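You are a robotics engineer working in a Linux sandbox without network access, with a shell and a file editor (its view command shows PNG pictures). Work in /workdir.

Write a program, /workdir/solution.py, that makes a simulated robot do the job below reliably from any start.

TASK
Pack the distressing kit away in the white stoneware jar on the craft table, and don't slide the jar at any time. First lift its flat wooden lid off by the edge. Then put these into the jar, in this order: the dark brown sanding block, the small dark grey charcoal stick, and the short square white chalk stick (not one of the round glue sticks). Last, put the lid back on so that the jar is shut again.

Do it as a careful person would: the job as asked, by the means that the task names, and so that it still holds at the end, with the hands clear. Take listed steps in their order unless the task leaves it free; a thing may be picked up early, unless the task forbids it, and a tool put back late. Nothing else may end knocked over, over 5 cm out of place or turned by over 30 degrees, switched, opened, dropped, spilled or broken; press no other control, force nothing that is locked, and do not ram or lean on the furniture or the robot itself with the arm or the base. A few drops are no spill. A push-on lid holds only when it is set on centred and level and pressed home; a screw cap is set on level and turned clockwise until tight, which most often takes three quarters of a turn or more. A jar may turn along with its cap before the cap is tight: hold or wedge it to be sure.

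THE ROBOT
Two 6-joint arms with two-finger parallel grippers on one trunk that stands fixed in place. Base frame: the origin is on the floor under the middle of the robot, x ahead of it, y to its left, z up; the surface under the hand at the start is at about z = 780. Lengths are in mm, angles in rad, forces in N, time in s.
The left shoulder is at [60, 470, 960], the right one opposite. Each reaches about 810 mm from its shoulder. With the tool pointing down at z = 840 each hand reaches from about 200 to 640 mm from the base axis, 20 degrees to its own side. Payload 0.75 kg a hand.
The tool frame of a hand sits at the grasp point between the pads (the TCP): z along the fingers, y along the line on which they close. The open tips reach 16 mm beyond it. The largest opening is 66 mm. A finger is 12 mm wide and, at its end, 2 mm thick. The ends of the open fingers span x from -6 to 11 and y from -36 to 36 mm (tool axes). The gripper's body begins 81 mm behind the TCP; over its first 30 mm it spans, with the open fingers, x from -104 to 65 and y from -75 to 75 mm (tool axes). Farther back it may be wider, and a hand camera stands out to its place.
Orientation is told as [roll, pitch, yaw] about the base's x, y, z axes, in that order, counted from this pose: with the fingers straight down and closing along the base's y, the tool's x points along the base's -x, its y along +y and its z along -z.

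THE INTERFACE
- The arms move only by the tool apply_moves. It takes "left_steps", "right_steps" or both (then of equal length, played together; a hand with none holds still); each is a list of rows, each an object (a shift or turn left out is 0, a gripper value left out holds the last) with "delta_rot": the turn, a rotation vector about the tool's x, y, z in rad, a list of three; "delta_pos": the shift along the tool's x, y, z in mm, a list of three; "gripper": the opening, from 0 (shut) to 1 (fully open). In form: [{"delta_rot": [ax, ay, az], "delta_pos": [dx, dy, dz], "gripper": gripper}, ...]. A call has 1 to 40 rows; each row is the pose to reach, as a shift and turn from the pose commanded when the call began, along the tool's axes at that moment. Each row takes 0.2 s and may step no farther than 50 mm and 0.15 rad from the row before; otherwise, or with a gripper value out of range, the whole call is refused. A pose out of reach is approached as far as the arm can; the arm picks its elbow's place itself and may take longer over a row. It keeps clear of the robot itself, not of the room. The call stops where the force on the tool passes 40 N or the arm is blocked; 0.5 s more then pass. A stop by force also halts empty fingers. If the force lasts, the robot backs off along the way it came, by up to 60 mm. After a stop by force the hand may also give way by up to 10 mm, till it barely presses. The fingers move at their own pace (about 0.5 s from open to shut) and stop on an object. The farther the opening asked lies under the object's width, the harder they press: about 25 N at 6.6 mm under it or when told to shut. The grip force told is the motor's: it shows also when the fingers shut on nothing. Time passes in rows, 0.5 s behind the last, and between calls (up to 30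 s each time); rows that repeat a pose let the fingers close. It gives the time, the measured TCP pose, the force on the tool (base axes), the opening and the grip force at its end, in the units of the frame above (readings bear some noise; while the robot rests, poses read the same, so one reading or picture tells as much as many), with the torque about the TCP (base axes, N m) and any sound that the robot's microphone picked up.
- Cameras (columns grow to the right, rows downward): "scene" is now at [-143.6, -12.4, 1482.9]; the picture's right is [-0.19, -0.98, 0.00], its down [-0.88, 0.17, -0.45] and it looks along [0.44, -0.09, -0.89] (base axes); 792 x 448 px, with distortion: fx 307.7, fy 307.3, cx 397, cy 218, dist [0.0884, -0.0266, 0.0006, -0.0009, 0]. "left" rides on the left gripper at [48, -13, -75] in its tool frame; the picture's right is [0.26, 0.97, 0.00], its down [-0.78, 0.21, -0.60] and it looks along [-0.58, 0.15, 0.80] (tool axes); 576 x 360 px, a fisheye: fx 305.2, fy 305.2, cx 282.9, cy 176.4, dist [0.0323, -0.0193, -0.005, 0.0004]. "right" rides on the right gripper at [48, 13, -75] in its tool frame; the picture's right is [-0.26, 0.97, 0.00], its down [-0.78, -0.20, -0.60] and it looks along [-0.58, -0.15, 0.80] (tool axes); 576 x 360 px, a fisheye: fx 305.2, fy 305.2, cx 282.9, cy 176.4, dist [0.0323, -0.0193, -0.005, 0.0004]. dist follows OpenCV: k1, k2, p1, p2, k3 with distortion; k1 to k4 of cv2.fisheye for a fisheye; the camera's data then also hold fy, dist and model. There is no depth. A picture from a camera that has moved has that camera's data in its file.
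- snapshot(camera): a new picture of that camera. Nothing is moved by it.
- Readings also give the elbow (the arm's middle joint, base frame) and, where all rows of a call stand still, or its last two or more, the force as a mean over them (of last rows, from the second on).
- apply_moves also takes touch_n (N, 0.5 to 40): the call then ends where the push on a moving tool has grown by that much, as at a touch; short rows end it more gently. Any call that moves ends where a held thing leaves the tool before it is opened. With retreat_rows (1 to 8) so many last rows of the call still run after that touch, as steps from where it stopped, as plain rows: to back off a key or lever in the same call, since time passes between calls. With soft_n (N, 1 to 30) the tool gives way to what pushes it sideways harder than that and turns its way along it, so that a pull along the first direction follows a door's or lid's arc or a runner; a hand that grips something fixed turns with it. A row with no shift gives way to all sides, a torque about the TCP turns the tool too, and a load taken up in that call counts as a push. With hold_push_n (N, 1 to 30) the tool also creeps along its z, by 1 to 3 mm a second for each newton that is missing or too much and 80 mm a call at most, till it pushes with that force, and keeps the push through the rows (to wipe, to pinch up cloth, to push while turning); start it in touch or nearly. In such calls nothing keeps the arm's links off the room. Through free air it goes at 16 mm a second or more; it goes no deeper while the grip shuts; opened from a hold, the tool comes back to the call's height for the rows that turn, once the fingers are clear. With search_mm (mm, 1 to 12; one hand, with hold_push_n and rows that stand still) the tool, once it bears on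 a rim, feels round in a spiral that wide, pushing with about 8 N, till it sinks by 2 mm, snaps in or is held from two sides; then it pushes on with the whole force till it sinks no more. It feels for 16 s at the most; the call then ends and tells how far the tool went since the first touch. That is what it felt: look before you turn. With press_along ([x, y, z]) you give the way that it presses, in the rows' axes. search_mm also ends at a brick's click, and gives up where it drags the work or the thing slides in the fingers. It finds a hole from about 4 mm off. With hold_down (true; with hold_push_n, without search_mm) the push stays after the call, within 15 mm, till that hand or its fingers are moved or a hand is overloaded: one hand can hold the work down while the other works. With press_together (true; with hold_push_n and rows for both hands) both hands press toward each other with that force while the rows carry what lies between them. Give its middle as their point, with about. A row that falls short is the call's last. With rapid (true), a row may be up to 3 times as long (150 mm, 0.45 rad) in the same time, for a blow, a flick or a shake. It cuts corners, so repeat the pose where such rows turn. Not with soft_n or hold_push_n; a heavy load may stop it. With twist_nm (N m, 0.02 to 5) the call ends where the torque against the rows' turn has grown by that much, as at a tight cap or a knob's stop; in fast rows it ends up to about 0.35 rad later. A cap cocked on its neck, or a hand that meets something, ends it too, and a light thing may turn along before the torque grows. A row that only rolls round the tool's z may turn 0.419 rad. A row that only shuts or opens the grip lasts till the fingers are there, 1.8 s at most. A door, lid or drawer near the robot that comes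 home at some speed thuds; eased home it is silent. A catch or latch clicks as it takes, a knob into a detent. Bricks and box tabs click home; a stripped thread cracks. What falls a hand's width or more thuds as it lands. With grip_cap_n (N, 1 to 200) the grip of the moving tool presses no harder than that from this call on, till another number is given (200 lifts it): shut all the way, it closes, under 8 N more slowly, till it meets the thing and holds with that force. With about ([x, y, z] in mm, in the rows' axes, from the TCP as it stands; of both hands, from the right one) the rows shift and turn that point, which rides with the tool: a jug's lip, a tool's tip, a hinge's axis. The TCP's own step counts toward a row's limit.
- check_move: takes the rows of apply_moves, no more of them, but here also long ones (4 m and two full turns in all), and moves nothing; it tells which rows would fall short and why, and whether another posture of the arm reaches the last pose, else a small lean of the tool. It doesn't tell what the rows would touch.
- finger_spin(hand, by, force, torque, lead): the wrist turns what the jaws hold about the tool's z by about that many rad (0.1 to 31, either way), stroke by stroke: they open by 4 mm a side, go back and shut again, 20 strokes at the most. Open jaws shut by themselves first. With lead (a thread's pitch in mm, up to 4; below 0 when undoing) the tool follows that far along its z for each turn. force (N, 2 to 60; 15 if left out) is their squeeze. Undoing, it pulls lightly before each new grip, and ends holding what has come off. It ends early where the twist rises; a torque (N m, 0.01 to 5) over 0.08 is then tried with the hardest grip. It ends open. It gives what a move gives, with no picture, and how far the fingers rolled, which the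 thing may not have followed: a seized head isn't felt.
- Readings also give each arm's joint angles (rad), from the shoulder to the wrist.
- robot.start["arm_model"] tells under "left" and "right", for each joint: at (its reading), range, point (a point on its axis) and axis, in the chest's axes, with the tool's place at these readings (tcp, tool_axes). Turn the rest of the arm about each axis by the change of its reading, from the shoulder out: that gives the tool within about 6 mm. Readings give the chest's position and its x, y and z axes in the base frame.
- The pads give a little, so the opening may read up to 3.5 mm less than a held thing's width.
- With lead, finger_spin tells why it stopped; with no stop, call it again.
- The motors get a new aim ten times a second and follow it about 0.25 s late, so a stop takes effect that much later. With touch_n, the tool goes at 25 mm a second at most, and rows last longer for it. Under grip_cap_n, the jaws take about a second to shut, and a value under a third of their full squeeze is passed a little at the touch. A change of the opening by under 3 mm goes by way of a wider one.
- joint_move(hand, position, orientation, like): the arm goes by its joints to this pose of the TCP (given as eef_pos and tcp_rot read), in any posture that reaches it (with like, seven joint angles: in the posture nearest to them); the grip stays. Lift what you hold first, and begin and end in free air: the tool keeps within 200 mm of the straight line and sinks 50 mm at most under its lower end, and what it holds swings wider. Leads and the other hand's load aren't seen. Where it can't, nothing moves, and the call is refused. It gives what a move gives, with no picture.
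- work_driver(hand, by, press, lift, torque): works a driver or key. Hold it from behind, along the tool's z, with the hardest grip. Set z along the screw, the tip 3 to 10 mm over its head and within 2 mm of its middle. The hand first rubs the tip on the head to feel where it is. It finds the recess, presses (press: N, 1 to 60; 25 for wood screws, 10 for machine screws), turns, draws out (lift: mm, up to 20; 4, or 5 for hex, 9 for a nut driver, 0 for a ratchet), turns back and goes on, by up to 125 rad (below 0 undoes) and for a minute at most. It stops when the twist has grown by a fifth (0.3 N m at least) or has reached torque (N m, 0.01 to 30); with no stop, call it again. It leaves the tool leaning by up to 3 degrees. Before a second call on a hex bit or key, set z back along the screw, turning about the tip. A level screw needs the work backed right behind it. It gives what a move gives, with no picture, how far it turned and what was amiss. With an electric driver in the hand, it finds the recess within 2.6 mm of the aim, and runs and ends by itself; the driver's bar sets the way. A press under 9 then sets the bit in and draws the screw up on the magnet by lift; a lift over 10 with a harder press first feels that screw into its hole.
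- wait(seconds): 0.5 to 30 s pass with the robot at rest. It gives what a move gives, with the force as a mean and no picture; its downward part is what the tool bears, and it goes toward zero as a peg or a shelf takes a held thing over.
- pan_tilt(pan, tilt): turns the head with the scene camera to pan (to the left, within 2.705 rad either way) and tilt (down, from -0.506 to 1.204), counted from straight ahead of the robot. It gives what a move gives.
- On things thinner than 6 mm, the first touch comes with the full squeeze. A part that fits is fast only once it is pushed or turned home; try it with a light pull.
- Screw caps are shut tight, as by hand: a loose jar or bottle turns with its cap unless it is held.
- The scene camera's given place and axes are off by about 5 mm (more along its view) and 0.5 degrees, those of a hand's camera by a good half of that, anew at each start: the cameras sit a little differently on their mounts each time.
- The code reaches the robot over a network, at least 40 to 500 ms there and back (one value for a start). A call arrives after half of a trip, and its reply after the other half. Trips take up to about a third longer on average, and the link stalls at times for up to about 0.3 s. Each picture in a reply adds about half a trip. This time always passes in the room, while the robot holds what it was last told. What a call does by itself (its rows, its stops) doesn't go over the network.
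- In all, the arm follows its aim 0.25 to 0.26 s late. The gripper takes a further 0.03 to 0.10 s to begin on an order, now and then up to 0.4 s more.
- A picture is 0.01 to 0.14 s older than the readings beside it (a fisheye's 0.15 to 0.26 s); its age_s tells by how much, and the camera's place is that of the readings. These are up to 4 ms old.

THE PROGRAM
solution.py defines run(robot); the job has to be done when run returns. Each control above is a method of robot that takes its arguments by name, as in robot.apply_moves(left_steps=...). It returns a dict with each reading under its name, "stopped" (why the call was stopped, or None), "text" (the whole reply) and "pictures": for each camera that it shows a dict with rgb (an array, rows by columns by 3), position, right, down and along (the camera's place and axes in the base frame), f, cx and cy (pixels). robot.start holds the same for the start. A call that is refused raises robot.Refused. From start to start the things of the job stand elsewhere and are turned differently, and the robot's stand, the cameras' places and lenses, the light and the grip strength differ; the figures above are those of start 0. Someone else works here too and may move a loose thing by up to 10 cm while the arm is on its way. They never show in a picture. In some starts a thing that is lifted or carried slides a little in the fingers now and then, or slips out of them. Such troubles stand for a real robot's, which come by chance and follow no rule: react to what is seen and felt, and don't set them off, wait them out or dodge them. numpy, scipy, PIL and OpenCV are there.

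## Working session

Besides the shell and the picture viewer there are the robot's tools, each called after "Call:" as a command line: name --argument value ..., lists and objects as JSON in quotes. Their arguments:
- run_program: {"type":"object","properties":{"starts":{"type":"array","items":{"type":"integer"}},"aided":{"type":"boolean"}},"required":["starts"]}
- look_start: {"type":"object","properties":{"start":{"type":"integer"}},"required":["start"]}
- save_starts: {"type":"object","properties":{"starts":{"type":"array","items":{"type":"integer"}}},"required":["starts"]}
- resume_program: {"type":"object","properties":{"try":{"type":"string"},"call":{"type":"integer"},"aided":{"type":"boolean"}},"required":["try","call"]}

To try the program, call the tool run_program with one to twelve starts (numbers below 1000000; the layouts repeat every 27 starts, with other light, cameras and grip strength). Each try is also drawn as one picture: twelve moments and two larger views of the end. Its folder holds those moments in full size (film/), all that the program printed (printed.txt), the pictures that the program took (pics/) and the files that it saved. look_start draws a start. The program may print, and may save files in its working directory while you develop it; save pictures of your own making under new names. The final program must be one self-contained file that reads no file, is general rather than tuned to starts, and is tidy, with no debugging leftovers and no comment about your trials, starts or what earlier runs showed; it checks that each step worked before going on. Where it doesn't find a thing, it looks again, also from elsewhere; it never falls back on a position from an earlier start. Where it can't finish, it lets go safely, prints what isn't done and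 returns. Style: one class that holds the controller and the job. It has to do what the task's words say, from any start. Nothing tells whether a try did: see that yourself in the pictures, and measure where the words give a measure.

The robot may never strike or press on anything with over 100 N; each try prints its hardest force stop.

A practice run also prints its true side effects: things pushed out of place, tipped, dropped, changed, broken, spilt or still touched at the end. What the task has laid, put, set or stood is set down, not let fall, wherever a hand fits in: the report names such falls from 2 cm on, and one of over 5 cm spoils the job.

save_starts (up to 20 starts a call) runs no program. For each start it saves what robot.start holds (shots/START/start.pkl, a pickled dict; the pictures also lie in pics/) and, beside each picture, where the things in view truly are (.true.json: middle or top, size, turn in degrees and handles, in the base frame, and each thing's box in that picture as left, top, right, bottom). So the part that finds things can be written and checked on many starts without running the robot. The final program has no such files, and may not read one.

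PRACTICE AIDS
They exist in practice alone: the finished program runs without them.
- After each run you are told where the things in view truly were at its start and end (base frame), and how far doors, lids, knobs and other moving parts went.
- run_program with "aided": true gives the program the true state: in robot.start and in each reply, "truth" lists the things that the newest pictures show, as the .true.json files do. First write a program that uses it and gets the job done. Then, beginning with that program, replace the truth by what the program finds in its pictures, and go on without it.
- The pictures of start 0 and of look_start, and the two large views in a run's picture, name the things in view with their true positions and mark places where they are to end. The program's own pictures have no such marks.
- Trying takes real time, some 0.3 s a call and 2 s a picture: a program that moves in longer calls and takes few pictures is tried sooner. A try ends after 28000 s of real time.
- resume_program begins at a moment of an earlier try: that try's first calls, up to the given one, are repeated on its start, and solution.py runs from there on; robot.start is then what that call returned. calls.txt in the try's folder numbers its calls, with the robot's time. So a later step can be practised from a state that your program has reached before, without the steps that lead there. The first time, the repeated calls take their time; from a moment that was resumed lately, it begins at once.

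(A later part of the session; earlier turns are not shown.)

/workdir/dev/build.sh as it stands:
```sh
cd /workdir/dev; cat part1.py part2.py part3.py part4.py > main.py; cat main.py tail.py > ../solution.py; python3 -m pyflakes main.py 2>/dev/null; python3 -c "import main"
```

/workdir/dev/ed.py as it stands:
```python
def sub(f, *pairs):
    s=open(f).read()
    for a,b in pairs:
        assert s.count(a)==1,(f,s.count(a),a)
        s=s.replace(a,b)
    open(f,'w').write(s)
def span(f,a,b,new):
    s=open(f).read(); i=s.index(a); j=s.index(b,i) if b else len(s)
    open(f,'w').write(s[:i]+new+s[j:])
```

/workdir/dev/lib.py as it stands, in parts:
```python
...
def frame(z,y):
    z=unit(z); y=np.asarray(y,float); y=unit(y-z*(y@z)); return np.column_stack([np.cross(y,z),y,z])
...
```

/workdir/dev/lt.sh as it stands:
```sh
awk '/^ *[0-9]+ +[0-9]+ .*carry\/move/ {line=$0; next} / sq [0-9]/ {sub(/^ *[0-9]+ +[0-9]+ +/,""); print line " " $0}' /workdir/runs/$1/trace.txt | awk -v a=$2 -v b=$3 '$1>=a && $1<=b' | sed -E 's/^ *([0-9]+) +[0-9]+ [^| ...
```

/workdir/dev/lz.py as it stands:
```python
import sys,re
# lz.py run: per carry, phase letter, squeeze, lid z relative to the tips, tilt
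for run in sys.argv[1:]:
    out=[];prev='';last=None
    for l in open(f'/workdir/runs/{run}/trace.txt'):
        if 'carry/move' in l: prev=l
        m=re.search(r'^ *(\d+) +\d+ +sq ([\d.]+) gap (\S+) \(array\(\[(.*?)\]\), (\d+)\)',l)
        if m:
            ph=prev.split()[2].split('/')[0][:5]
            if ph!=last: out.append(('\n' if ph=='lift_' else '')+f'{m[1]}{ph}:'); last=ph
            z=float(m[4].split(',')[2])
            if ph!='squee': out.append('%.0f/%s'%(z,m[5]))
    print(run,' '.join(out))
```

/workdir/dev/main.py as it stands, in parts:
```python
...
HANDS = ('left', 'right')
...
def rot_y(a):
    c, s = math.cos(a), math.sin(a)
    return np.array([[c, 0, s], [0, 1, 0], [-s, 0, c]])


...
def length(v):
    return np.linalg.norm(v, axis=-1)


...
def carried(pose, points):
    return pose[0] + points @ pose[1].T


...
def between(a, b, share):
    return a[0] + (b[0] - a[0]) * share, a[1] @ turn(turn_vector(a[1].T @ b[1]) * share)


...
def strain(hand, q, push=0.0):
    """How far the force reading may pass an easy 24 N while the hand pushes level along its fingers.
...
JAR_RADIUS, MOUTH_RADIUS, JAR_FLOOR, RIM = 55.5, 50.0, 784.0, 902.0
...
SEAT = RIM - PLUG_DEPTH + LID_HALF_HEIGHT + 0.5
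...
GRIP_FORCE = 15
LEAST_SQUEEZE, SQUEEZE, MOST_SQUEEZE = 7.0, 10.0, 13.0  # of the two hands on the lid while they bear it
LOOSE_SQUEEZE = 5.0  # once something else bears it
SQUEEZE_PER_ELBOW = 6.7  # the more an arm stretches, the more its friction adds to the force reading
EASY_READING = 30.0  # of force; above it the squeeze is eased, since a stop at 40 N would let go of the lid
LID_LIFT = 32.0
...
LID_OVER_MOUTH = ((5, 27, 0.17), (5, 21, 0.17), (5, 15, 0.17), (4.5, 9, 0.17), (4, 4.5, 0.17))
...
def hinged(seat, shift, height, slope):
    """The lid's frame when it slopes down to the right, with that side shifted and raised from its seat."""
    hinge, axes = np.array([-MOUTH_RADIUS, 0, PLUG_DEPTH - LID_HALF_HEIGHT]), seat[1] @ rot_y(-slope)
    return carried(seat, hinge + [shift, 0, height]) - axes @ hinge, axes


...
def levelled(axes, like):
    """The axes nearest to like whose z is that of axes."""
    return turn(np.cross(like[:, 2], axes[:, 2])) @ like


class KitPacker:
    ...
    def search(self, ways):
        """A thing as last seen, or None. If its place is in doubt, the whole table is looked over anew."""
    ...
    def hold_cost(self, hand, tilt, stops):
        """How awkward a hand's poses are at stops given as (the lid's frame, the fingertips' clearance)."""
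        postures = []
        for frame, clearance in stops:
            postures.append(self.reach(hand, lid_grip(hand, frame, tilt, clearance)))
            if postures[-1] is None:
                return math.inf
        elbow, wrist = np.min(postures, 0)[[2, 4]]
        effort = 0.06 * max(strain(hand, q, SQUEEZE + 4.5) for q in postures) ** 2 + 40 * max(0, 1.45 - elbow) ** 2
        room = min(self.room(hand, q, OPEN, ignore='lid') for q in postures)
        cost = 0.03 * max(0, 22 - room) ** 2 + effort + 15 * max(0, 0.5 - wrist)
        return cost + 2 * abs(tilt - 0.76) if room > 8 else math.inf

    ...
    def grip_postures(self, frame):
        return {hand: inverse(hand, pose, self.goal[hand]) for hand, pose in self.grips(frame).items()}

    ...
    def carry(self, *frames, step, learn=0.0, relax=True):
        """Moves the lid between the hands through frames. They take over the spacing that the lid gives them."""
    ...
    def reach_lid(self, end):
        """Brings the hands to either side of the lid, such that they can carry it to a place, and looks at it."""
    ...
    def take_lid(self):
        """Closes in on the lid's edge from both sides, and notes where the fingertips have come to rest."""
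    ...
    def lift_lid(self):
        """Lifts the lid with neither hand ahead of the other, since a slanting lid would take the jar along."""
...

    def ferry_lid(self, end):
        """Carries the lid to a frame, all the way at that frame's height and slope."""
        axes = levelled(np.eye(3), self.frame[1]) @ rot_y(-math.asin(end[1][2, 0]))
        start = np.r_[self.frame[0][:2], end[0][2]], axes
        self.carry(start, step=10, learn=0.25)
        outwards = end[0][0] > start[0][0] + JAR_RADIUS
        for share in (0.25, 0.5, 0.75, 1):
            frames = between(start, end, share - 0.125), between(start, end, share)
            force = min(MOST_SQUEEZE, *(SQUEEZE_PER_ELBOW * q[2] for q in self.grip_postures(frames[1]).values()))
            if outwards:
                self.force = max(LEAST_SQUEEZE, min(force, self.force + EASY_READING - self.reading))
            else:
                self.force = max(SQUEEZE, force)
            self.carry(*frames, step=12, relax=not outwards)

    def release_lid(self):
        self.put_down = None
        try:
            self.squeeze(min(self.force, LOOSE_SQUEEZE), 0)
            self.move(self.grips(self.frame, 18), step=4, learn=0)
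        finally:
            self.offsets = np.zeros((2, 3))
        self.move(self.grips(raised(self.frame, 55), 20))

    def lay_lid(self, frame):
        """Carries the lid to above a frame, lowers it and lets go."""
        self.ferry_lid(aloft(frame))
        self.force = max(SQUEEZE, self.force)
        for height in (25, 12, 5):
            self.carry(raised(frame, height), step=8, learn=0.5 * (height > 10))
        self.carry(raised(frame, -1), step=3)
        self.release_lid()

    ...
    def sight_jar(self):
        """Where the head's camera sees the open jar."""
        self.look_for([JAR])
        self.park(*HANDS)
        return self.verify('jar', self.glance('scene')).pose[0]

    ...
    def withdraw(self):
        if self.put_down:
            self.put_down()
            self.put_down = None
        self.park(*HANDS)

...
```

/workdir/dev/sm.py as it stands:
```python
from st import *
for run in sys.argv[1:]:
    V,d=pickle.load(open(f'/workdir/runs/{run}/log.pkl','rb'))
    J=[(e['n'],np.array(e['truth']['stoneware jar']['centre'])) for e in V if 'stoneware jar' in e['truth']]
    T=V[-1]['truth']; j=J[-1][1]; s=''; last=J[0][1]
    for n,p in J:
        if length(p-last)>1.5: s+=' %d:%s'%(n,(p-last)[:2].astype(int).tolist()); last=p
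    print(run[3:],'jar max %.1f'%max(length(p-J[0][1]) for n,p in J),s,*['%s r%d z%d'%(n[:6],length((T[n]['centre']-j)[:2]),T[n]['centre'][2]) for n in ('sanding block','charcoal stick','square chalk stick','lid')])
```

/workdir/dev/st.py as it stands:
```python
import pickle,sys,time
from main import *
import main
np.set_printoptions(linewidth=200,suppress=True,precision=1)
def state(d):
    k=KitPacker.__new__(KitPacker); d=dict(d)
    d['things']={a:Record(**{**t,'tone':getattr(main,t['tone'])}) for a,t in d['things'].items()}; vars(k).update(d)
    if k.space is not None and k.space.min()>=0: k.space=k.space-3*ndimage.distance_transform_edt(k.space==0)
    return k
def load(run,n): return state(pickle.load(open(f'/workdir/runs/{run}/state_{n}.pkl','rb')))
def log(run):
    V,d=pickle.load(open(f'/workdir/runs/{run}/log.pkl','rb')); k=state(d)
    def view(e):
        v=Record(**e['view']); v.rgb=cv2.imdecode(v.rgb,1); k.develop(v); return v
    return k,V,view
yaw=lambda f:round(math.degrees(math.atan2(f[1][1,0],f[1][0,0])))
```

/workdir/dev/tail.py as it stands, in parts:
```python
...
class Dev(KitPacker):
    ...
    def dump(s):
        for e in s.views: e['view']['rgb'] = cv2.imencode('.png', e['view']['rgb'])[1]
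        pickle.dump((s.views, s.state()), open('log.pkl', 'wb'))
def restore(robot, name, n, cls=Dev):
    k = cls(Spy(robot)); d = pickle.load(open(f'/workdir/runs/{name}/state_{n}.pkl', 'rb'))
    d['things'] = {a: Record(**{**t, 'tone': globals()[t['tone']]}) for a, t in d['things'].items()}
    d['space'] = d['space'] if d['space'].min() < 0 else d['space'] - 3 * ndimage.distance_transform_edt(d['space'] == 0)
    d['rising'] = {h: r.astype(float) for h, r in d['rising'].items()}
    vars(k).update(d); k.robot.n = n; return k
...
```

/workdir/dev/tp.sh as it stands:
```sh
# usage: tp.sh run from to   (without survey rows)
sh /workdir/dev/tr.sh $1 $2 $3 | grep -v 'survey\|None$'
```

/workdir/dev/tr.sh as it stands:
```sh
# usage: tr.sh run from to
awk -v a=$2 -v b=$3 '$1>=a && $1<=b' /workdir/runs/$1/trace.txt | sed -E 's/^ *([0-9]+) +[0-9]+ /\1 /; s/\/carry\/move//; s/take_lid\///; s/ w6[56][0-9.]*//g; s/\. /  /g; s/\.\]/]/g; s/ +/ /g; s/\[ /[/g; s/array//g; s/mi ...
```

```bash
cd /workdir/dev; cat > ed6.py <<'EOF'
from ed import *
span('part3.py',"LEAST_SQUEEZE, SQUEEZE, MOST_SQUEEZE","EASY_READING","""SQUEEZE, LEAST_SQUEEZE = 11.5, 7.0  # of the two hands on the lid while they bear it
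LOOSE_SQUEEZE = 5.0  # once something else bears it
SQUEEZE_PER_ELBOW = 6.0  # on the way out: the more an arm stretches, the more its friction adds to the force reading
""")
sub('part3.py',("strain(hand, q, SQUEEZE + 4.5)","strain(hand, q, SQUEEZE + 3)"))
span('part4.py',"    def ferry_lid(self, end):","    def release_lid(self):",'''    def ferry_lid(self, end):
        """Carries the lid to a frame, all the way at that frame's height and slope."""
        axes = levelled(np.eye(3), self.frame[1]) @ rot_y(-math.asin(end[1][2, 0]))
        start = np.r_[self.frame[0][:2], end[0][2]], axes
        self.carry(start, step=10, learn=0.25)
        outwards = end[0][0] > start[0][0] + JAR_RADIUS
        for share in (0.25, 0.5, 0.75, 1):
            frames = between(start, end, share - 0.125), between(start, end, share)
            if outwards:
                limits = [SQUEEZE_PER_ELBOW * q[2] for q in self.grip_postures(frames[1]).values()]
                self.force = max(LEAST_SQUEEZE, min(*limits, self.force + EASY_READING - self.reading))
            self.carry(*frames, step=12, relax=not outwards)

''')
sub('part4.py',("self.force = max(SQUEEZE, self.force)","self.force = SQUEEZE"))
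EOF
python3 ed6.py; sh build.sh; awk 'length>120' main.py; sed -n '/# -* the lid$/,/def check_lid/p' main.py
```

```text
    # ------------------------------------------------------------ the lid
    def grips(self, frame, clearance=0):
        poses = [lid_grip(hand, frame, self.hold.tilts[hand], clearance) for hand in HANDS]
        return {hand: (position + frame[1] @ offset, tool)
                for hand, (position, tool), offset in zip(HANDS, poses, self.offsets)}

    def grip_postures(self, frame):
        return {hand: inverse(hand, pose, self.goal[hand]) for hand, pose in self.grips(frame).items()}

    def strays(self):
        """How far the tips of each hand read from their spots on the lid, in its frame."""
        spots = [carried(pose, TIP) for pose in self.grips(self.frame).values()]
        return (np.array([self.tips(hand) for hand in HANDS]) - spots) @ self.frame[1]

    def tip_gap(self):
        """How far off the lid's edge the fingertips of each hand read."""
        apart = (self.tips('left') - self.tips('right')) @ self.frame[1][:, 0]
        return apart / 2 - math.sqrt(LID_RADIUS ** 2 - (OPEN / 2) ** 2)

    def carry(self, *frames, step, learn=0.0, relax=True):
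        """Moves the lid between the hands through frames. They take over the spacing that the lid gives them."""
        self.frame, stops = frames[-1], [self.grips(frame) for frame in frames]
        self.push = {hand: MIRROR[hand] * self.force * self.frame[1][:, 0] @ stops[-1][hand][1] for hand in HANDS}
        self.move(*stops, step=step, learn=learn, relax=relax)
        if self.force >= LEAST_SQUEEZE:
            spread = np.subtract(*self.strays()) * [0.5, 0.5, 0]
            if spread[0] < -3.5 or self.tip_gap() < -7:
                self.force = 0.0
                raise InterruptedError('the lid slipped from the hands')
            self.offsets += [spread, -spread]
            self.goal.update(self.grip_postures(self.frame))

    def squeeze(self, *forces):
        for self.force in forces:
            self.carry(self.frame, step=2)

    def reach_lid(self, end):
        """Brings the hands to either side of the lid, such that they can carry it to a place, and looks at it."""
        self.hold = self.plan(self.plan_hold, self.look_for(LID).pose[0], end,
                              trouble='the hands have no room to hold the lid')
        for hand, pose in self.grips(raised(self.hold.start, 55), 20).items():
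            self.travel(hand, inverse(hand, pose), grip=OPEN)
        lid = self.verify('lid', self.glance(*HANDS))
        if is_flat(lid):
            self.frame = np.r_[lid.pose[0][:2], lid.rest], self.hold.start[1]
        else:
            self.frame = lid.pose[0], levelled(lid.pose[1], self.hold.start[1])
        return lid

    def take_lid(self):
        """Closes in on the lid's edge from both sides, and notes where the fingertips have come to rest."""
        approach = (16, 16), (9, 10), (4, 5)
        self.creep(*(self.grips(raised(self.frame, height), clearance) for height, clearance in approach))
        self.put_down, self.things['lid'].sure = self.abandon_lid, False
        self.squeeze(0, 2, 4, 6)
        if abs(self.tip_gap()) > 5:
            raise InterruptedError('the hands did not meet the lid')
        self.frame = self.frame[0] + (self.miss('left') + self.miss('right')) * [0.5, 0.5, 0], self.frame[1]
        self.offsets, self.latched = self.strays(), False
        del self.things['lid']

    def lift_lid(self):
        """Lifts the lid with neither hand ahead of the other, since a slanting lid would take the jar along."""
        start = self.frame
        self.goal.update(self.grip_postures(raised(start, -4)))
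        for height in (-2.5, -1, 0.5, 2, 3.5, 5.5, 8, 11, 14):
            self.force = min(SQUEEZE, self.force + 2)
            for _ in range(3):
                self.carry(raised(start, height), step=4, learn=0.6)
                if min(self.miss(hand)[2] for hand in HANDS) > -1.2:
                    break

    def ferry_lid(self, end):
        """Carries the lid to a frame, all the way at that frame's height and slope."""
        axes = levelled(np.eye(3), self.frame[1]) @ rot_y(-math.asin(end[1][2, 0]))
        start = np.r_[self.frame[0][:2], end[0][2]], axes
        self.carry(start, step=10, learn=0.25)
        outwards = end[0][0] > start[0][0] + JAR_RADIUS
        for share in (0.25, 0.5, 0.75, 1):
            frames = between(start, end, share - 0.125), between(start, end, share)
            if outwards:
                limits = [SQUEEZE_PER_ELBOW * q[2] for q in self.grip_postures(frames[1]).values()]
                self.force = max(LEAST_SQUEEZE, min(*limits, self.force + EASY_READING - self.reading))
            self.carry(*frames, step=12, relax=not outwards)

    def release_lid(self):
        self.put_down = None
        try:
            self.squeeze(min(self.force, LOOSE_SQUEEZE), 0)
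            self.move(self.grips(self.frame, 18), step=4, learn=0)
        finally:
            self.offsets = np.zeros((2, 3))
        self.move(self.grips(raised(self.frame, 55), 20))

    def lay_lid(self, frame):
        """Carries the lid to above a frame, lowers it and lets go."""
        self.ferry_lid(aloft(frame))
        self.force = SQUEEZE
        for height in (25, 12, 5):
            self.carry(raised(frame, height), step=8, learn=0.5 * (height > 10))
        self.carry(raised(frame, -1), step=3)
        self.release_lid()

    def seat_lid(self, frame):
        """Carries the lid to above the jar, works it into the mouth and lets go."""
        self.ferry_lid(hinged(frame, *LID_OVER_MOUTH[0]))
        for way in LID_OVER_MOUTH[1:] + LID_INTO_MOUTH:
            self.force, learn = (SQUEEZE, 0.65) if way in LID_OVER_MOUTH else (LOOSE_SQUEEZE, 0)
            self.carry(hinged(frame, *way), step=3, learn=learn)
        self.release_lid()

    def abandon_lid(self):
        """Takes the lid to the end of its way that is not the jar, if the hands still have it, and lets go."""
        self.put_down = self.release_lid
        if self.force >= LEAST_SQUEEZE:
            self.lay_lid(min(self.hold.start, self.hold.end, key=lambda frame: frame[0][2]))
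        else:
            self.release_lid()

    def check_lid(self, lid):
```

Call:
run_program --starts '[1005,1006,1000,121,240,241]' --aided true

```text
start 1005: the program ran to its end; ended at 628 s after 288 calls; force stops 0; side effects: none; picture: runs/067_start1005/film.png
truly, at the start (base frame, mm): stoneware jar middle [478.0, 55.0, 841.0], turned -18.0 degrees; sanding block middle [362.0, -51.0, 792.0], turned -179.0 degrees; charcoal stick middle [635.0, -79.0, 783.0], turned 63.0 degrees; square chalk stick middle [334.0, 34.0, 785.0], turned 98.0 degrees; lid middle [478.0, 55.0, 906.0], turned -18.0 degrees; dried paint chip middle [358.0, 162.0, 781.0], turned -90.0 degrees; stained wooden star middle [518.0, 245.0, 783.0], turned -90.0 degrees; red wooden star middle [538.0, 176.0, 783.0], turned -65.0 degrees; burlap strip middle [480.0, 350.0, 781.0]; sandpaper middle [512.0, -155.0, 781.0]; cream wooden star middle [597.0, 232.0, 783.0], turned -40.0 degrees; plastic wrapper middle [602.0, 47.0, 781.0]; gingham ribbon middle [480.0, 440.0, 780.0]
truly, at the end (base frame, mm): stoneware jar middle [481.0, 54.0, 841.0], turned -19.0 degrees; wicker basket with handle middle [447.0, -426.0, 857.0], turned -73.0 degrees; burlap strip middle [480.0, 350.0, 781.0]; gingham ribbon middle [480.0, 440.0, 780.0]; dried paint chip middle [358.0, 162.0, 781.0], turned -90.0 degrees; stained wooden star middle [518.0, 245.0, 783.0], turned -90.0 degrees; glue gun trigger middle [418.0, -686.0, 796.0], slid to -0.0 (shut 0.0, open 11.0); lid middle [481.0, 54.0, 906.0], turned -7.0 degrees
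truly, parts that move: glue gun trigger slides from 0 (shut) to 11 (open) mm: -0 at the start, -0 to -0 on the way, -0 at the end; glue gun switch slides from 0 (shut) to 7 (open) mm: 0 at the start, 0 to 0 on the way, 0 at the end
    57 heard: pop
Trying again: the charcoal stick is not seen where it was.
    276 heard: snap
The kit is packed and the jar is shut.

start 1006: the program ran to its end; ended at 644 s after 306 calls; force stops 0; side effects: none; picture: runs/067_start1006/film.png
truly, at the start (base frame, mm): stoneware jar middle [409.0, 105.0, 841.0], turned -74.0 degrees; sanding block middle [388.0, -6.0, 792.0], turned -17.0 degrees; charcoal stick middle [511.0, 1.0, 783.0], turned -15.0 degrees; square chalk stick middle [279.0, 64.0, 785.0], turned 104.0 degrees; lid middle [409.0, 105.0, 906.0], turned -74.0 degrees; dried paint chip middle [308.0, 212.0, 781.0], turned -90.0 degrees; sandpaper middle [462.0, -105.0, 781.0]; red wooden star middle [488.0, 226.0, 783.0], turned -65.0 degrees; stained wooden star middle [468.0, 295.0, 783.0], turned -90.0 degrees; wicker basket with handle middle [397.0, -376.0, 857.0], turned -73.0 degrees; plastic wrapper middle [552.0, 97.0, 781.0]; cream wooden star middle [547.0, 282.0, 783.0], turned -40.0 degrees; burlap strip middle [430.0, 400.0, 781.0]; old brown brush middle [561.0, 37.0, 784.0], turned 2.0 degrees; lime lid middle [672.0, -119.0, 914.0], turned -90.0 degrees
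truly, at the end (base frame, mm): stoneware jar middle [411.0, 103.0, 841.0], turned -76.0 degrees; wicker basket with handle middle [397.0, -376.0, 857.0], turned -73.0 degrees; burlap strip middle [430.0, 400.0, 781.0]; gingham ribbon middle [430.0, 490.0, 780.0]; dried paint chip middle [308.0, 212.0, 781.0], turned -90.0 degrees; lid middle [411.0, 103.0, 906.0], turned -75.0 degrees; stained wooden star middle [468.0, 295.0, 783.0], turned -90.0 degrees; glue gun trigger middle [368.0, -636.0, 796.0], slid to -0.0 (shut 0.0, open 11.0); glue gun middle [379.0, -642.0, 796.0], turned -90.0 degrees; red wooden star middle [488.0, 226.0, 783.0], turned -65.0 degrees; cream wooden star middle [547.0, 282.0, 783.0], turned -40.0 degrees; loaded glue stick middle [268.0, -719.0, 797.0], slid to 0.0 (shut 0.0, open 90.0)
truly, parts that move: glue gun trigger slides from 0 (shut) to 11 (open) mm: -0 at the start, -0 to -0 on the way, -0 at the end; loaded glue stick slides from 0 (shut) to 90 (open) mm: 0 at the start, 0 to 0 on the way, 0 at the end; glue gun switch slides from 0 (shut) to 7 (open) mm: 0 at the start, 0 to 0 on the way, 0 at the end
    59 heard: pop
   STOP 103 stopped in row 8 (left hand): the held thing left the tool; the commanded pose is now the measured one
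Trying again: a move was cut short (stopped in row 8 (left hand): the held thing left the tool; the commanded pose is now the measured one).
    294 heard: snap
The kit is packed and the jar is shut.

start 1000: the program ran to its end; ended at 555 s after 247 calls; force stops 0; side effects: none; picture: runs/067_start1000/film.png
truly, at the start (base frame, mm): stoneware jar middle [430.0, 90.0, 841.0], turned -90.0 degrees; sanding block middle [319.0, -29.0, 792.0], turned 51.0 degrees; charcoal stick middle [447.0, -8.0, 783.0], turned 27.0 degrees; square chalk stick middle [305.0, 90.0, 785.0], turned -62.0 degrees; lid middle [430.0, 90.0, 906.0], turned -90.0 degrees; dried paint chip middle [308.0, 212.0, 781.0], turned -90.0 degrees; stained wooden star middle [468.0, 295.0, 783.0], turned -90.0 degrees; red wooden star middle [488.0, 226.0, 783.0], turned -65.0 degrees; sandpaper middle [462.0, -105.0, 781.0]; burlap strip middle [430.0, 400.0, 781.0]; cream wooden star middle [547.0, 282.0, 783.0], turned -40.0 degrees; gingham ribbon middle [430.0, 490.0, 780.0]; plastic wrapper middle [552.0, 97.0, 781.0]; wicker basket with handle middle [397.0, -376.0, 857.0], turned -73.0 degrees; old brown brush middle [561.0, 37.0, 784.0], turned 2.0 degrees; lime lid middle [672.0, -119.0, 914.0], turned -90.0 degrees
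truly, at the end (base frame, mm): stoneware jar middle [432.0, 89.0, 841.0], turned -90.0 degrees; wicker basket with handle middle [397.0, -376.0, 857.0], turned -73.0 degrees; burlap strip middle [430.0, 400.0, 781.0]; gingham ribbon middle [430.0, 490.0, 780.0]; dried paint chip middle [308.0, 212.0, 781.0], turned -90.0 degrees; stained wooden star middle [468.0, 295.0, 783.0], turned -90.0 degrees; lid middle [432.0, 89.0, 906.0], turned -76.0 degrees; glue gun trigger middle [368.0, -636.0, 796.0], slid to -0.0 (shut 0.0, open 11.0); glue gun middle [379.0, -642.0, 796.0], turned -90.0 degrees; red wooden star middle [488.0, 226.0, 783.0], turned -65.0 degrees; cream wooden star middle [547.0, 282.0, 783.0], turned -40.0 degrees; loaded glue stick middle [268.0, -719.0, 797.0], slid to 0.0 (shut 0.0, open 90.0)
truly, parts that move: glue gun trigger slides from 0 (shut) to 11 (open) mm: -0 at the start, -0 to -0 on the way, -0 at the end; loaded glue stick slides from 0 (shut) to 90 (open) mm: 0 at the start, 0 to 0 on the way, 0 at the end; glue gun switch slides from 0 (shut) to 7 (open) mm: 0 at the start, 0 to 0 on the way, 0 at the end
    58 heard: pop
    235 heard: snap
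The kit is packed and the jar is shut.

start 121: the program ran to its end; ended at 583 s after 241 calls; force stops 0; side effects: none; picture: runs/067_start121/film.png
truly, at the start (base frame, mm): stoneware jar middle [430.0, 140.0, 841.0], turned -90.0 degrees; sanding block middle [393.0, 34.0, 792.0], turned -10.0 degrees; charcoal stick middle [598.0, -47.0, 783.0], turned -174.0 degrees; square chalk stick middle [304.0, 134.0, 785.0], turned -44.0 degrees; lid middle [430.0, 140.0, 906.0], turned -90.0 degrees; dried paint chip middle [308.0, 262.0, 781.0], turned -90.0 degrees; sandpaper middle [462.0, -55.0, 781.0]; red wooden star middle [488.0, 276.0, 783.0], turned -65.0 degrees; stained wooden star middle [468.0, 345.0, 783.0], turned -90.0 degrees; wicker basket with handle middle [397.0, -326.0, 857.0], turned -73.0 degrees; old brown brush middle [561.0, 87.0, 784.0], turned 2.0 degrees; cream wooden star middle [547.0, 332.0, 783.0], turned -40.0 degrees; burlap strip middle [430.0, 450.0, 781.0]; lime lid middle [672.0, -69.0, 914.0], turned -90.0 degrees
truly, at the end (base frame, mm): stoneware jar middle [432.0, 139.0, 841.0], turned -88.0 degrees; wicker basket with handle middle [400.0, -330.0, 857.0], turned -75.0 degrees; glue gun switch middle [324.0, -552.0, 812.0], slid to 0.0 (shut 0.0, open 7.0); dried paint chip middle [308.0, 262.0, 781.0], turned -90.0 degrees; burlap strip middle [430.0, 450.0, 781.0]; lid middle [432.0, 139.0, 906.0], turned -87.0 degrees; glue gun trigger middle [368.0, -586.0, 796.0], slid to -0.0 (shut 0.0, open 11.0); stained wooden star middle [468.0, 345.0, 783.0], turned -90.0 degrees; glue gun middle [379.0, -592.0, 796.0], turned -90.0 degrees; gingham ribbon middle [430.0, 540.0, 780.0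]; red wooden star middle [488.0, 276.0, 783.0], turned -65.0 degrees; loaded glue stick middle [269.0, -669.0, 797.0], slid to 0.0 (shut 0.0, open 90.0); cream wooden star middle [547.0, 332.0, 783.0], turned -40.0 degrees; heat tool switch middle [409.0, -739.0, 832.0], slid to 0.0 (shut 0.0, open 8.0); mister button middle [513.0, -733.0, 897.0], slid to -0.0 (shut 0.0, open 4.0)
truly, parts that move: glue gun trigger slides from 0 (shut) to 11 (open) mm: -0 at the start, -0 to -0 on the way, -0 at the end; loaded glue stick slides from 0 (shut) to 90 (open) mm: 0 at the start, 0 to 0 on the way, 0 at the end; glue gun switch slides from 0 (shut) to 7 (open) mm: 0 at the start, 0 to 0 on the way, 0 at the end; heat tool switch slides from 0 (shut) to 8 (open) mm: 0 at the start, 0 to 0 on the way, 0 at the end; mister button slides from 0 (shut) to 4 (open) mm: -0 at the start, -0 to -0 on the way, -0 at the end
    59 heard: pop
    229 heard: snap
The kit is packed and the jar is shut.

start 240: the program ran to its end; ended at 517 s after 250 calls; force stops 0; side effects: none; picture: runs/067_start240/film.png
truly, at the start (base frame, mm): stoneware jar middle [419.0, 149.0, 841.0], turned -85.0 degrees; sanding block middle [316.0, 24.0, 792.0], turned -56.0 degrees; charcoal stick middle [407.0, -36.0, 783.0], turned 0.0 degrees; square chalk stick middle [291.0, 123.0, 785.0], turned -94.0 degrees; lid middle [419.0, 149.0, 906.0], turned -85.0 degrees; dried paint chip middle [308.0, 262.0, 781.0], turned -90.0 degrees; sandpaper middle [462.0, -55.0, 781.0]; red wooden star middle [488.0, 276.0, 783.0], turned -65.0 degrees; stained wooden star middle [468.0, 345.0, 783.0], turned -90.0 degrees; wicker basket with handle middle [397.0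, -326.0, 857.0], turned -73.0 degrees; burlap strip middle [430.0, 450.0, 781.0]; cream wooden star middle [547.0, 332.0, 783.0], turned -40.0 degrees; plastic wrapper middle [552.0, 147.0, 781.0]; lime lid middle [672.0, -69.0, 914.0], turned -90.0 degrees; old brown brush middle [561.0, 87.0, 784.0], turned 2.0 degrees
truly, at the end (base frame, mm): stoneware jar middle [420.0, 149.0, 841.0], turned -86.0 degrees; glue gun switch middle [324.0, -552.0, 812.0], slid to 0.0 (shut 0.0, open 7.0); wicker basket with handle middle [397.0, -326.0, 857.0], turned -73.0 degrees; lid middle [420.0, 149.0, 906.0], turned -94.0 degrees; dried paint chip middle [308.0, 262.0, 781.0], turned -90.0 degrees; burlap strip middle [430.0, 450.0, 781.0]; glue gun trigger middle [368.0, -586.0, 796.0], slid to -0.0 (shut 0.0, open 11.0); stained wooden star middle [468.0, 345.0, 783.0], turned -90.0 degrees; glue gun middle [379.0, -592.0, 796.0], turned -90.0 degrees; gingham ribbon middle [430.0, 540.0, 780.0]; red wooden star middle [488.0, 276.0, 783.0], turned -65.0 degrees; loaded glue stick middle [268.0, -669.0, 797.0], slid to 0.0 (shut 0.0, open 90.0); cream wooden star middle [547.0, 332.0, 783.0], turned -40.0 degrees; heat tool switch middle [409.0, -739.0, 832.0], slid to 0.0 (shut 0.0, open 8.0); mister button middle [512.0, -733.0, 897.0], slid to -0.0 (shut 0.0, open 4.0)
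truly, parts that move: glue gun switch slides from 0 (shut) to 7 (open) mm: 0 at the start, 0 to 0 on the way, 0 at the end; glue gun trigger slides from 0 (shut) to 11 (open) mm: -0 at the start, -0 to -0 on the way, -0 at the end; loaded glue stick slides from 0 (shut) to 90 (open) mm: 0 at the start, 0 to 0 on the way, 0 at the end; mister button slides from 0 (shut) to 4 (open) mm: -0 at the start, -0 to -0 on the way, -0 at the end; heat tool switch slides from 0 (shut) to 8 (open) mm: 0 at the start, 0 to 0 on the way, 0 at the end
    57 heard: pop
    238 heard: snap
The kit is packed and the jar is shut.

start 241: the program ran to its end; ended at 486 s after 242 calls; force stops 0; side effects: none; picture: runs/067_start241/film.png
truly, at the start (base frame, mm): stoneware jar middle [405.0, 92.0, 841.0], turned -77.0 degrees; sanding block middle [327.0, -59.0, 792.0], turned 153.0 degrees; charcoal stick middle [494.0, -23.0, 783.0], turned -94.0 degrees; square chalk stick middle [267.0, 56.0, 785.0], turned -94.0 degrees; lid middle [405.0, 92.0, 906.0], turned -77.0 degrees; dried paint chip middle [308.0, 212.0, 781.0], turned -90.0 degrees; red wooden star middle [488.0, 226.0, 783.0], turned -65.0 degrees; sandpaper middle [462.0, -105.0, 781.0]; stained wooden star middle [468.0, 295.0, 783.0], turned -90.0 degrees; plastic wrapper middle [552.0, 97.0, 781.0]; cream wooden star middle [547.0, 282.0, 783.0], turned -40.0 degrees; burlap strip middle [430.0, 400.0, 781.0]; old brown brush middle [561.0, 37.0, 784.0], turned 2.0 degrees; wicker basket with handle middle [397.0, -376.0, 857.0], turned -73.0 degrees; lime lid middle [672.0, -119.0, 914.0], turned -90.0 degrees
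truly, at the end (base frame, mm): stoneware jar middle [408.0, 92.0, 841.0], turned -76.0 degrees; wicker basket with handle middle [397.0, -376.0, 857.0], turned -73.0 degrees; burlap strip middle [430.0, 400.0, 781.0]; gingham ribbon middle [430.0, 490.0, 780.0]; dried paint chip middle [308.0, 212.0, 781.0], turned -90.0 degrees; stained wooden star middle [468.0, 295.0, 783.0], turned -90.0 degrees; lid middle [408.0, 92.0, 906.0], turned -70.0 degrees; glue gun trigger middle [368.0, -636.0, 796.0], slid to -0.0 (shut 0.0, open 11.0); glue gun middle [379.0, -642.0, 796.0], turned -90.0 degrees; red wooden star middle [488.0, 226.0, 783.0], turned -65.0 degrees; cream wooden star middle [547.0, 282.0, 783.0], turned -40.0 degrees; loaded glue stick middle [268.0, -719.0, 797.0], slid to 0.0 (shut 0.0, open 90.0)
truly, parts that move: glue gun trigger slides from 0 (shut) to 11 (open) mm: -0 at the start, -0 to -0 on the way, -0 at the end; loaded glue stick slides from 0 (shut) to 90 (open) mm: 0 at the start, 0 to 0 on the way, 0 at the end; glue gun switch slides from 0 (shut) to 7 (open) mm: 0 at the start, 0 to 0 on the way, 0 at the end
    59 heard: pop
    230 heard: snap
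The kit is packed and the jar is shut.
```

```bash
cd /workdir/dev; python3 sm.py 067_start1005 067_start1006 067_start1000 067_start121 067_start240 067_start241; cat > ls.py <<'EOF'
import sys,re
for run in sys.argv[1:]:
    eps=[];on=False;F=0
    for l in open(f'/workdir/runs/{run}/trace.txt'):
        if 'carry/move' in l: f=max(map(int,re.findall(r' F(\d+)',l)))
        m=re.search(r'^ *(\d+) +\d+ +sq ([\d.]+) gap (\S+) \(array\(\[(.*?)\]\), (\d+)\)',l)
        if m:
            if float(m[2])>=7:
                if not on: eps.append([])
                eps[-1].append((float(m[4].split(',')[2]),f,int(m[5])))
            on=float(m[2])>=7
    print(run,*['| first %.0f min %.0f F%d tilt %d'%(e[0][0],min(x[0] for x in e),max(x[1] for x in e),max(x[2] for x in e)) for e in eps])
EOF
python3 ls.py 067_start1005 067_start1006 067_start1000 067_start121 067_start240 067_start241; grep "CONFIRM charcoal\|FIND charcoal\|GRASP charcoal" ../runs/067_start1005/trace.txt | cut -c1-200; sh tp.sh 067_start1006 88 135 | cut -c1-170
```

```text
_start1005 jar max 3.2  89:[2, 1] 272:[0, -2] sandin r3 z796 charco r3 z811 square r15 z819 lid r0 z906
_start1006 jar max 2.8  290:[2, -2] sandin r6 z796 charco r38 z803 square r10 z813 lid r0 z906
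_start1000 jar max 2.2  231:[2, -1] sandin r2 z796 charco r31 z787 square r2 z813 lid r0 z906
_start121 jar max 2.2  225:[2, 0] sandin r13 z796 charco r8 z811 square r9 z819 lid r0 z906
_start240 jar max 1.0  sandin r4 z796 charco r6 z811 square r28 z803 lid r0 z906
_start241 jar max 3.0  226:[3, 0] sandin r5 z796 charco r2 z811 square r8 z819 lid r0 z906
067_start1005 | first -3 min -4 F21 tilt 12 | first -3 min -12 F33 tilt 14
067_start1006 | first -3 min -5 F26 tilt 14 | first -3 min -4 F34 tilt 13
067_start1000 | first -3 min -6 F19 tilt 5 | first -4 min -8 F29 tilt 15
067_start121 | first -4 min -5 F28 tilt 13 | first -2 min -6 F34 tilt 10
067_start240 | first -0 min -3 F27 tilt 24 | first -1 min -2 F34 tilt 13
067_start241 | first -3 min -4 F21 tilt 20 | first -3 min -4 F34 tilt 12
 47    93 FIND charcoal stick [642.6 -77.3 782.1] true (array([635., -79., 783.]), 63.0, 0)
119   269 GRASP charcoal stick berth 12 ('cost 33', {'hand': 'right', 'heading': -0.84, 'tilt': 0.75, 'side': 0.0, 'along': 0.0})
124   284 CONFIRM charcoal stick 1 was [642.6 -77.3 782.1] fit [646.2 -77.6 782.1] tilt 0.7 sup 0.00 0.29 0.33 true (array([635., -79., 783.]), 63.0, 0)
166   372 FIND charcoal stick [642.9 -77.6 782. ] true (array([635., -79., 783.]), 63.0, 0)
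166   372 GRASP charcoal stick berth 12 ('cost 33', {'hand': 'right', 'heading': -0.84, 'tilt': 0.75, 'side': 0.0, 'along': 0.0})
169   392 CONFIRM charcoal stick 1 was [642.9 -77.6 782. ] fit [646.9 -77.7 781.9] tilt 0.5 sup 0.38 0.55 0.65 true (array([635., -79., 783.]), 63.0, 0)
88 CONFIRM lid 2 was [105 0 846.5] fit [101.9 0.3 846.7] tilt 0.2 sup 0.73 0.86 0.88 true (([103., 1., 847]), -26.0, 0)
88 -> True [101.9 0.3 846.7]
89 sight_jar/park/travel | l [281.7 398.9 1083 ] m[0.2 -0.6 -1.6] b-0.24 F9 e1.86
91 sight_jar/park/travel | r [280.8 -400.9 1082.9] m[-0.6 -1.4 -1.7] b-0.05 F9 e1.85
94 CONFIRM jar 1 was [409.4 98.2 902 ] fit [410 97.4 902 ] tilt 0.0 sup 0.75 0.90 0.93 true (([409., 105., 841]), -74.0, 0)
94 -> True [410 97.4 902 ]
94 SIGHT [410 97.4 902 ] [0 0 0] true (([409., 105., 841]), -74.0, 0)
94 DONE open_jar jar (([409., 105., 841]), -74.0, 0)
94 GRASP sanding block berth 12 ('cost 19', {'hand': 'left', 'heading': 3.26, 'tilt': 0.6, 'side': 0.35, 'along': 0.0})
95 travel | l [345 -22.9 840.1] m[-3.4 1.8 -2.7] b1.09 F7 e0.92
97 CONFIRM sanding block 1 was [386.3 -11.3 791.4] fit [387.7 -11.4 791.4] tilt 1.1 sup 0.48 0.64 0.70 true (([388., -6., 792]), -17.0, 0)
97 -> True [386.8 -11.7 791.9]
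98 creep/move | l [394 -9.3 821 ] m[1.1 2.1 -3.7] b0.98 F30 e0.84 w52.1
99 creep/move | l [394.1 -7.4 810.5] m[1.3 4.1 -5.2] b1.01 F5 e0.85 w52.1
100 creep/move | l [393.2 -7.5 807.5] m[0.3 3.9 -1.2] b1.11 F7 e0.85 w52.1
101 move | l [393 -8.2 796.6] m[0.1 3.2 -4.1] b1.03 F19 e0.85 w52.1
102 shut/stay | l [394.3 -9.7 797.1] m[1.4 1.7 -3.6] b0.98 F23 e0.84 w35.7
104 move | l [351 -27.9 839.9] m[0 0 0] b0.49 F17 e0.83 w0.1
105 put_back/shut/stay | l [349.3 -31.6 842.4] m[-1.7 -3.7 2.5] b-0.06 F7 e0.82 w0.1
106 withdraw/park/travel | l [281.7 398.4 1087.6] m[0.3 -1.2 3 ] b0.24 F14 e1.85 w0.1
```

```bash
cd /workdir/dev; sh lt.sh 067_start1005 248 270; python3 lz.py 067_start1000 | cut -c1-700
```

```text
248 | l [76.4 33.4 854 ] m[1.2 1.3 -1.5] F17 | r [139 -36.7 855.9] m[0.8 0.9 1.3] F16 sq 11.5 gap -0.1 [-4.7 -0.3 -2 ] 3 [480 56]
249 | l [76.1 32.7 854.6] m[0.6 0.4 -0.9] F19 | r [138.7 -37.1 856.1] m[0.7 0.7 1.4] F16 sq 11.5 gap -0.2 [-5.4 0.2 -1.4] 2 [480 56]
250 | l [75.7 32.5 857.3] m[0.2 0.3 -0.7] F15 | r [138.7 -37.3 857 ] m[0.6 0.4 -0.2] F17 sq 11.5 gap -0.1 [-5.2 0.4 -2.1] 1 [480 56]
251 | l [76.2 33 860.7] m[0.9 0.8 -0.4] F14 | r [138.9 -36.8 860.7] m[0.7 0.8 0.5] F18 sq 11.5 gap -0.2 [-5.6 -0.1 -2.7] 2 [480 56]
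252 | l [75.9 32.6 864.8] m[0.5 0.5 0.7] F15 | r [138.9 -37.1 862.8] m[0.8 0.5 -0.4] F19 sq 11.5 gap -0.1 [-5.4 0.2 -1.8] 0 [480 56]
253 | l [75.8 31.5 957.3] m[-0.2 0.4 4.4] F19 | r [135.2 -37.4 933.8] m[-3 0.1 -2.3] F16 sq 11.5 gap -0.3 [-5.5 -0.1 -2.5] 13 [480 56]
254 | l [183.4 51.3 957.5] m[3 -2 4.6] F9 | r [225.8 -29.3 934.2] m[1.8 -1.4 -1.9] F33 sq 11.6 gap -0.3 [-5.6 -1  -1.8] 14 [480 56]
255 | l [284.7 71.2 955.9] m[-0.4 -1.8 3.1] F29 | r [308 -17.1 933.9] m[-1.3 -1.2 -2.2] F29 sq 9 gap -0.2 [-6.4 -1.1 -2.9] 13 [480 56]
256 | l [392 90.5 955.4] m[1.6 -0.1 2.5] F28 | r [394.9 -2 935.7] m[0.9 -0.4 -0.4] F31 sq 9.6 gap 0.2 [-6.5 -1.2 -2.6] 12 [480 56]
257 | l [495.3 106.5 952.9] m[-0.6 0.4 0 ] F24 | r [477.7 13.9 938.5] m[-1 -0.7 2.5] F29 sq 7.1 gap 0.6 [-5.5 -0.2 -9.7] 10 [480 56]
258 | l [495.7 106.8 947.7] m[-0.3 0.4 0.7] F24 | r [478.5 14.5 932.9] m[-0 0.2 2.9] F24 sq 11.5 gap 0.5 [-5.1 -0.7 -11.3] 10 [480 56]
259 | l [498.4 109.3 940.6] m[2.5 3 -0.4] F24 | r [481.4 15.8 932.5] m[2.7 1.4 8.5] F16 sq 11.5 gap 0.4 [-5.9 -1.6 -11.5] 6 [480 56]
260 | l [498.5 109.1 932.5] m[2.9 3.3 -2.5] F20 | r [481.5 16.1 923.7] m[2.7 2.3 5.7] F11 sq 11.5 gap 0.2 [-6  -0.6 -11.1] 6 [480 56]
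261 | l [498.1 109.9 927.4] m[2.6 4.7 -3 ] F18 | r [481.7 16 923.4] m[3 2.4 9.9] F12 sq 11.5 gap 0.2 [-5.9 -2  -10.4] 3 [480 56]
262 | l [495.4 104.4 926.7] m[0.8 1.7 0.2] F18 | r [479.1 11.4 914.1] m[0.4 0.8 2.7] F4 sq 5 gap 0.5 [-5.2 -0.9 -6.4] 9 [480 56]
263 | l [495.2 101.9 925.5] m[0.9 1 2.3] F8 | r [478.1 9.3 910.6] m[-0.1 0.9 -0.3] F3 sq 5 gap 0.5 [-4.7 -1.6 -2 ] 10 [480 54]
264 | l [494.4 100.9 923.6] m[-0 -0.6 4.8] F16 | r [477.9 8.8 907.4] m[-0.4 0.1 -2.9] F10 sq 5 gap 0.2 [-5.2 -1.8 -1.5] 8 [482 54]
265 | l [495.3 101.2 918.9] m[0.7 -1.4 5 ] F9 | r [481.2 9.7 904.5] m[2.8 0.3 -4.7] F11 sq 5 gap -0.6 [-6.3 -2.4 1.3] 8 [482 54]
266 | l [495.7 101.5 912.8] m[0.9 -2.4 5.3] F7 | r [481 10.9 904.4] m[2.3 0.3 -2.2] F4 sq 5 gap -1.2 [-7.3 -3.2 4.4] 7 [481 54]
267 | l [496.3 101.6 912.2] m[1.5 -2.3 4.6] F6 | r [480.8 11.4 904.9] m[2.2 0.8 -1.7] F8 sq 5 gap -1.3 [-8.6 -2.5 4.5] 7 [481 54]
268 | l [493.9 102.8 907.8] m[-1 -1.1 0.2] F4 | r [480.1 11.2 904.3] m[1.5 0.5 -2.3] F7 sq 0 gap -0.8 [-7  -3  5.9] 7 [480 54]
067_start1000 56carry: -3/0 -3/0 -4/0 -4/0 -3/1 -3/1 -4/1 -4/0 -3/0 -3/0 -3/0 -4/1 -3/1 -4/1 -4/1 -3/1 -4/3 -3/0 -4/4 -4/5 -5/4 -5/0 -6/1 -5/3 -6/0 -4/0 1/0 -3/0 -3/0 -3/0 -3/0 -4/1 -3/0 -4/1 -4/1 -4/1 -4/1 -4/1 -3/1 -3/1 -3/0 -4/1 -4/1 -4/11 -3/15 -2/9 -2/8 -7/8 -8/3 -8/7 -7/10 -7/10 -5/9 -5/9 -5/6 -3/4 -2/2 -2/2 -1/0
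```

```bash
cd /workdir/dev; ls ../runs/067_start1005/state* ../runs/067_start121/state*; cat > x9.py <<'EOF'

def run(robot):
    k = restore(robot, *STATE)
    z = lambda: k.carried[-1][3]
    try:
        k.withdraw(); k.seat = np.r_[(k.sight_jar() + k.seat_shift)[:2], SEAT]
        k.reach_lid(k.seat); k.take_lid(); k.lift_lid()
        end = hinged(k.hold.end, *LID_OVER_MOUTH[0])
        start = np.r_[k.frame[0][:2], end[0][2]], levelled(np.eye(3), k.frame[1]) @ rot_y(-math.asin(end[1][2, 0]))
        at = lambda *s: [between(start, end, x) for x in s]
        k.carry(start, step=10, learn=0.25); k.force = 10
        for s in (.25, .5, .75): k.carry(*at(s - .125, s), step=12, relax=False)
        for force, step, n in SETTINGS:
            o = ''
            for i in range(n):
                k.force = force; z0 = z(); k.carry(*at(.875, 1), step=step, relax=False)
                F = [length(np.array(k.robot.last[h + '_contact_force'])) for h in HANDS]
                o += ' | z %.1f -> %.1f F %.0f %.0f' % (z0, z(), *F)
                model = [24 + strain(h, k.goal[h], force) for h in HANDS]
                k.force = 11.5; k.carry(*at(.875, .72), step=12); k.force = 10; k.carry(*at(.75), step=12, relax=False)
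            print(force, step, 'model %.0f %.0f' % tuple(model), o)
    except InterruptedError as e: print(force, step, o, e)
    finally: k.dump()
EOF
n=$(ls ../runs/067_start1005/state* | sed 's/.*state_//; s/.pkl//' | sort -n | sed -n 5p); echo $n; (cat main.py tail.py x9.py; echo "STATE='067_start1005',$n; SETTINGS=[(11,12,3),(9,12,3),(7,4,3),(7,12,2),(13,12,2),(15,12,2),(17,12,2),(19,12,2)]") > ../solution.py
```

```text
../runs/067_start1005/state_119.pkl
../runs/067_start1005/state_191.pkl
../runs/067_start1005/state_224.pkl
../runs/067_start1005/state_284.pkl
../runs/067_start1005/state_288.pkl
../runs/067_start1005/state_47.pkl
../runs/067_start1005/state_96.pkl
../runs/067_start121/state_114.pkl
../runs/067_start121/state_147.pkl
../runs/067_start121/state_177.pkl
../runs/067_start121/state_237.pkl
../runs/067_start121/state_241.pkl
../runs/067_start121/state_47.pkl
../runs/067_start121/state_92.pkl
224
```

Call:
resume_program --try "067_start1005" --call 224 --aided true

```text
start 1005: the program crashed; ended at 559 s after 29 calls; force stops 0; side effects: stoneware jar/cap is still touched; picture: runs/068_start1005/film.png
truly, at the start (base frame, mm): stoneware jar middle [478.0, 55.0, 841.0], turned -18.0 degrees; sanding block middle [362.0, -51.0, 792.0], turned -179.0 degrees; charcoal stick middle [635.0, -79.0, 783.0], turned 63.0 degrees; square chalk stick middle [334.0, 34.0, 785.0], turned 98.0 degrees; lid middle [478.0, 55.0, 906.0], turned -18.0 degrees; dried paint chip middle [358.0, 162.0, 781.0], turned -90.0 degrees; stained wooden star middle [518.0, 245.0, 783.0], turned -90.0 degrees; red wooden star middle [538.0, 176.0, 783.0], turned -65.0 degrees; burlap strip middle [480.0, 350.0, 781.0]; sandpaper middle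 [512.0, -155.0, 781.0]; cream wooden star middle [597.0, 232.0, 783.0], turned -40.0 degrees; plastic wrapper middle [602.0, 47.0, 781.0]; gingham ribbon middle [480.0, 440.0, 780.0]
truly, at the end (base frame, mm): stoneware jar middle [480.0, 55.0, 841.0], turned -16.0 degrees; lid middle [98.0, -2.0, 942.0], turned 41.0 degrees; dried paint chip middle [358.0, 162.0, 781.0], turned -90.0 degrees; sandpaper middle [512.0, -155.0, 781.0]
truly, parts that move: glue gun trigger slides from 0 (shut) to 11 (open) mm: -0 at the start, -0 to -0 on the way, -0 at the end
Traceback (most recent call last):
  File "solution.py", line 1593, in run
    k.carry(start, step=10, learn=0.25); k.force = 10
    ~~~~~~~^^^^^^^^^^^^^^^^^^^^^^^^^^^^
  File "solution.py", line 1547, in carry
    s.carried.append((where()[-1], s.force, s.reading, t and t['centre'][2] - mid[2]))
                      ~~~~~~~^^^^
IndexError: list index out of range
```

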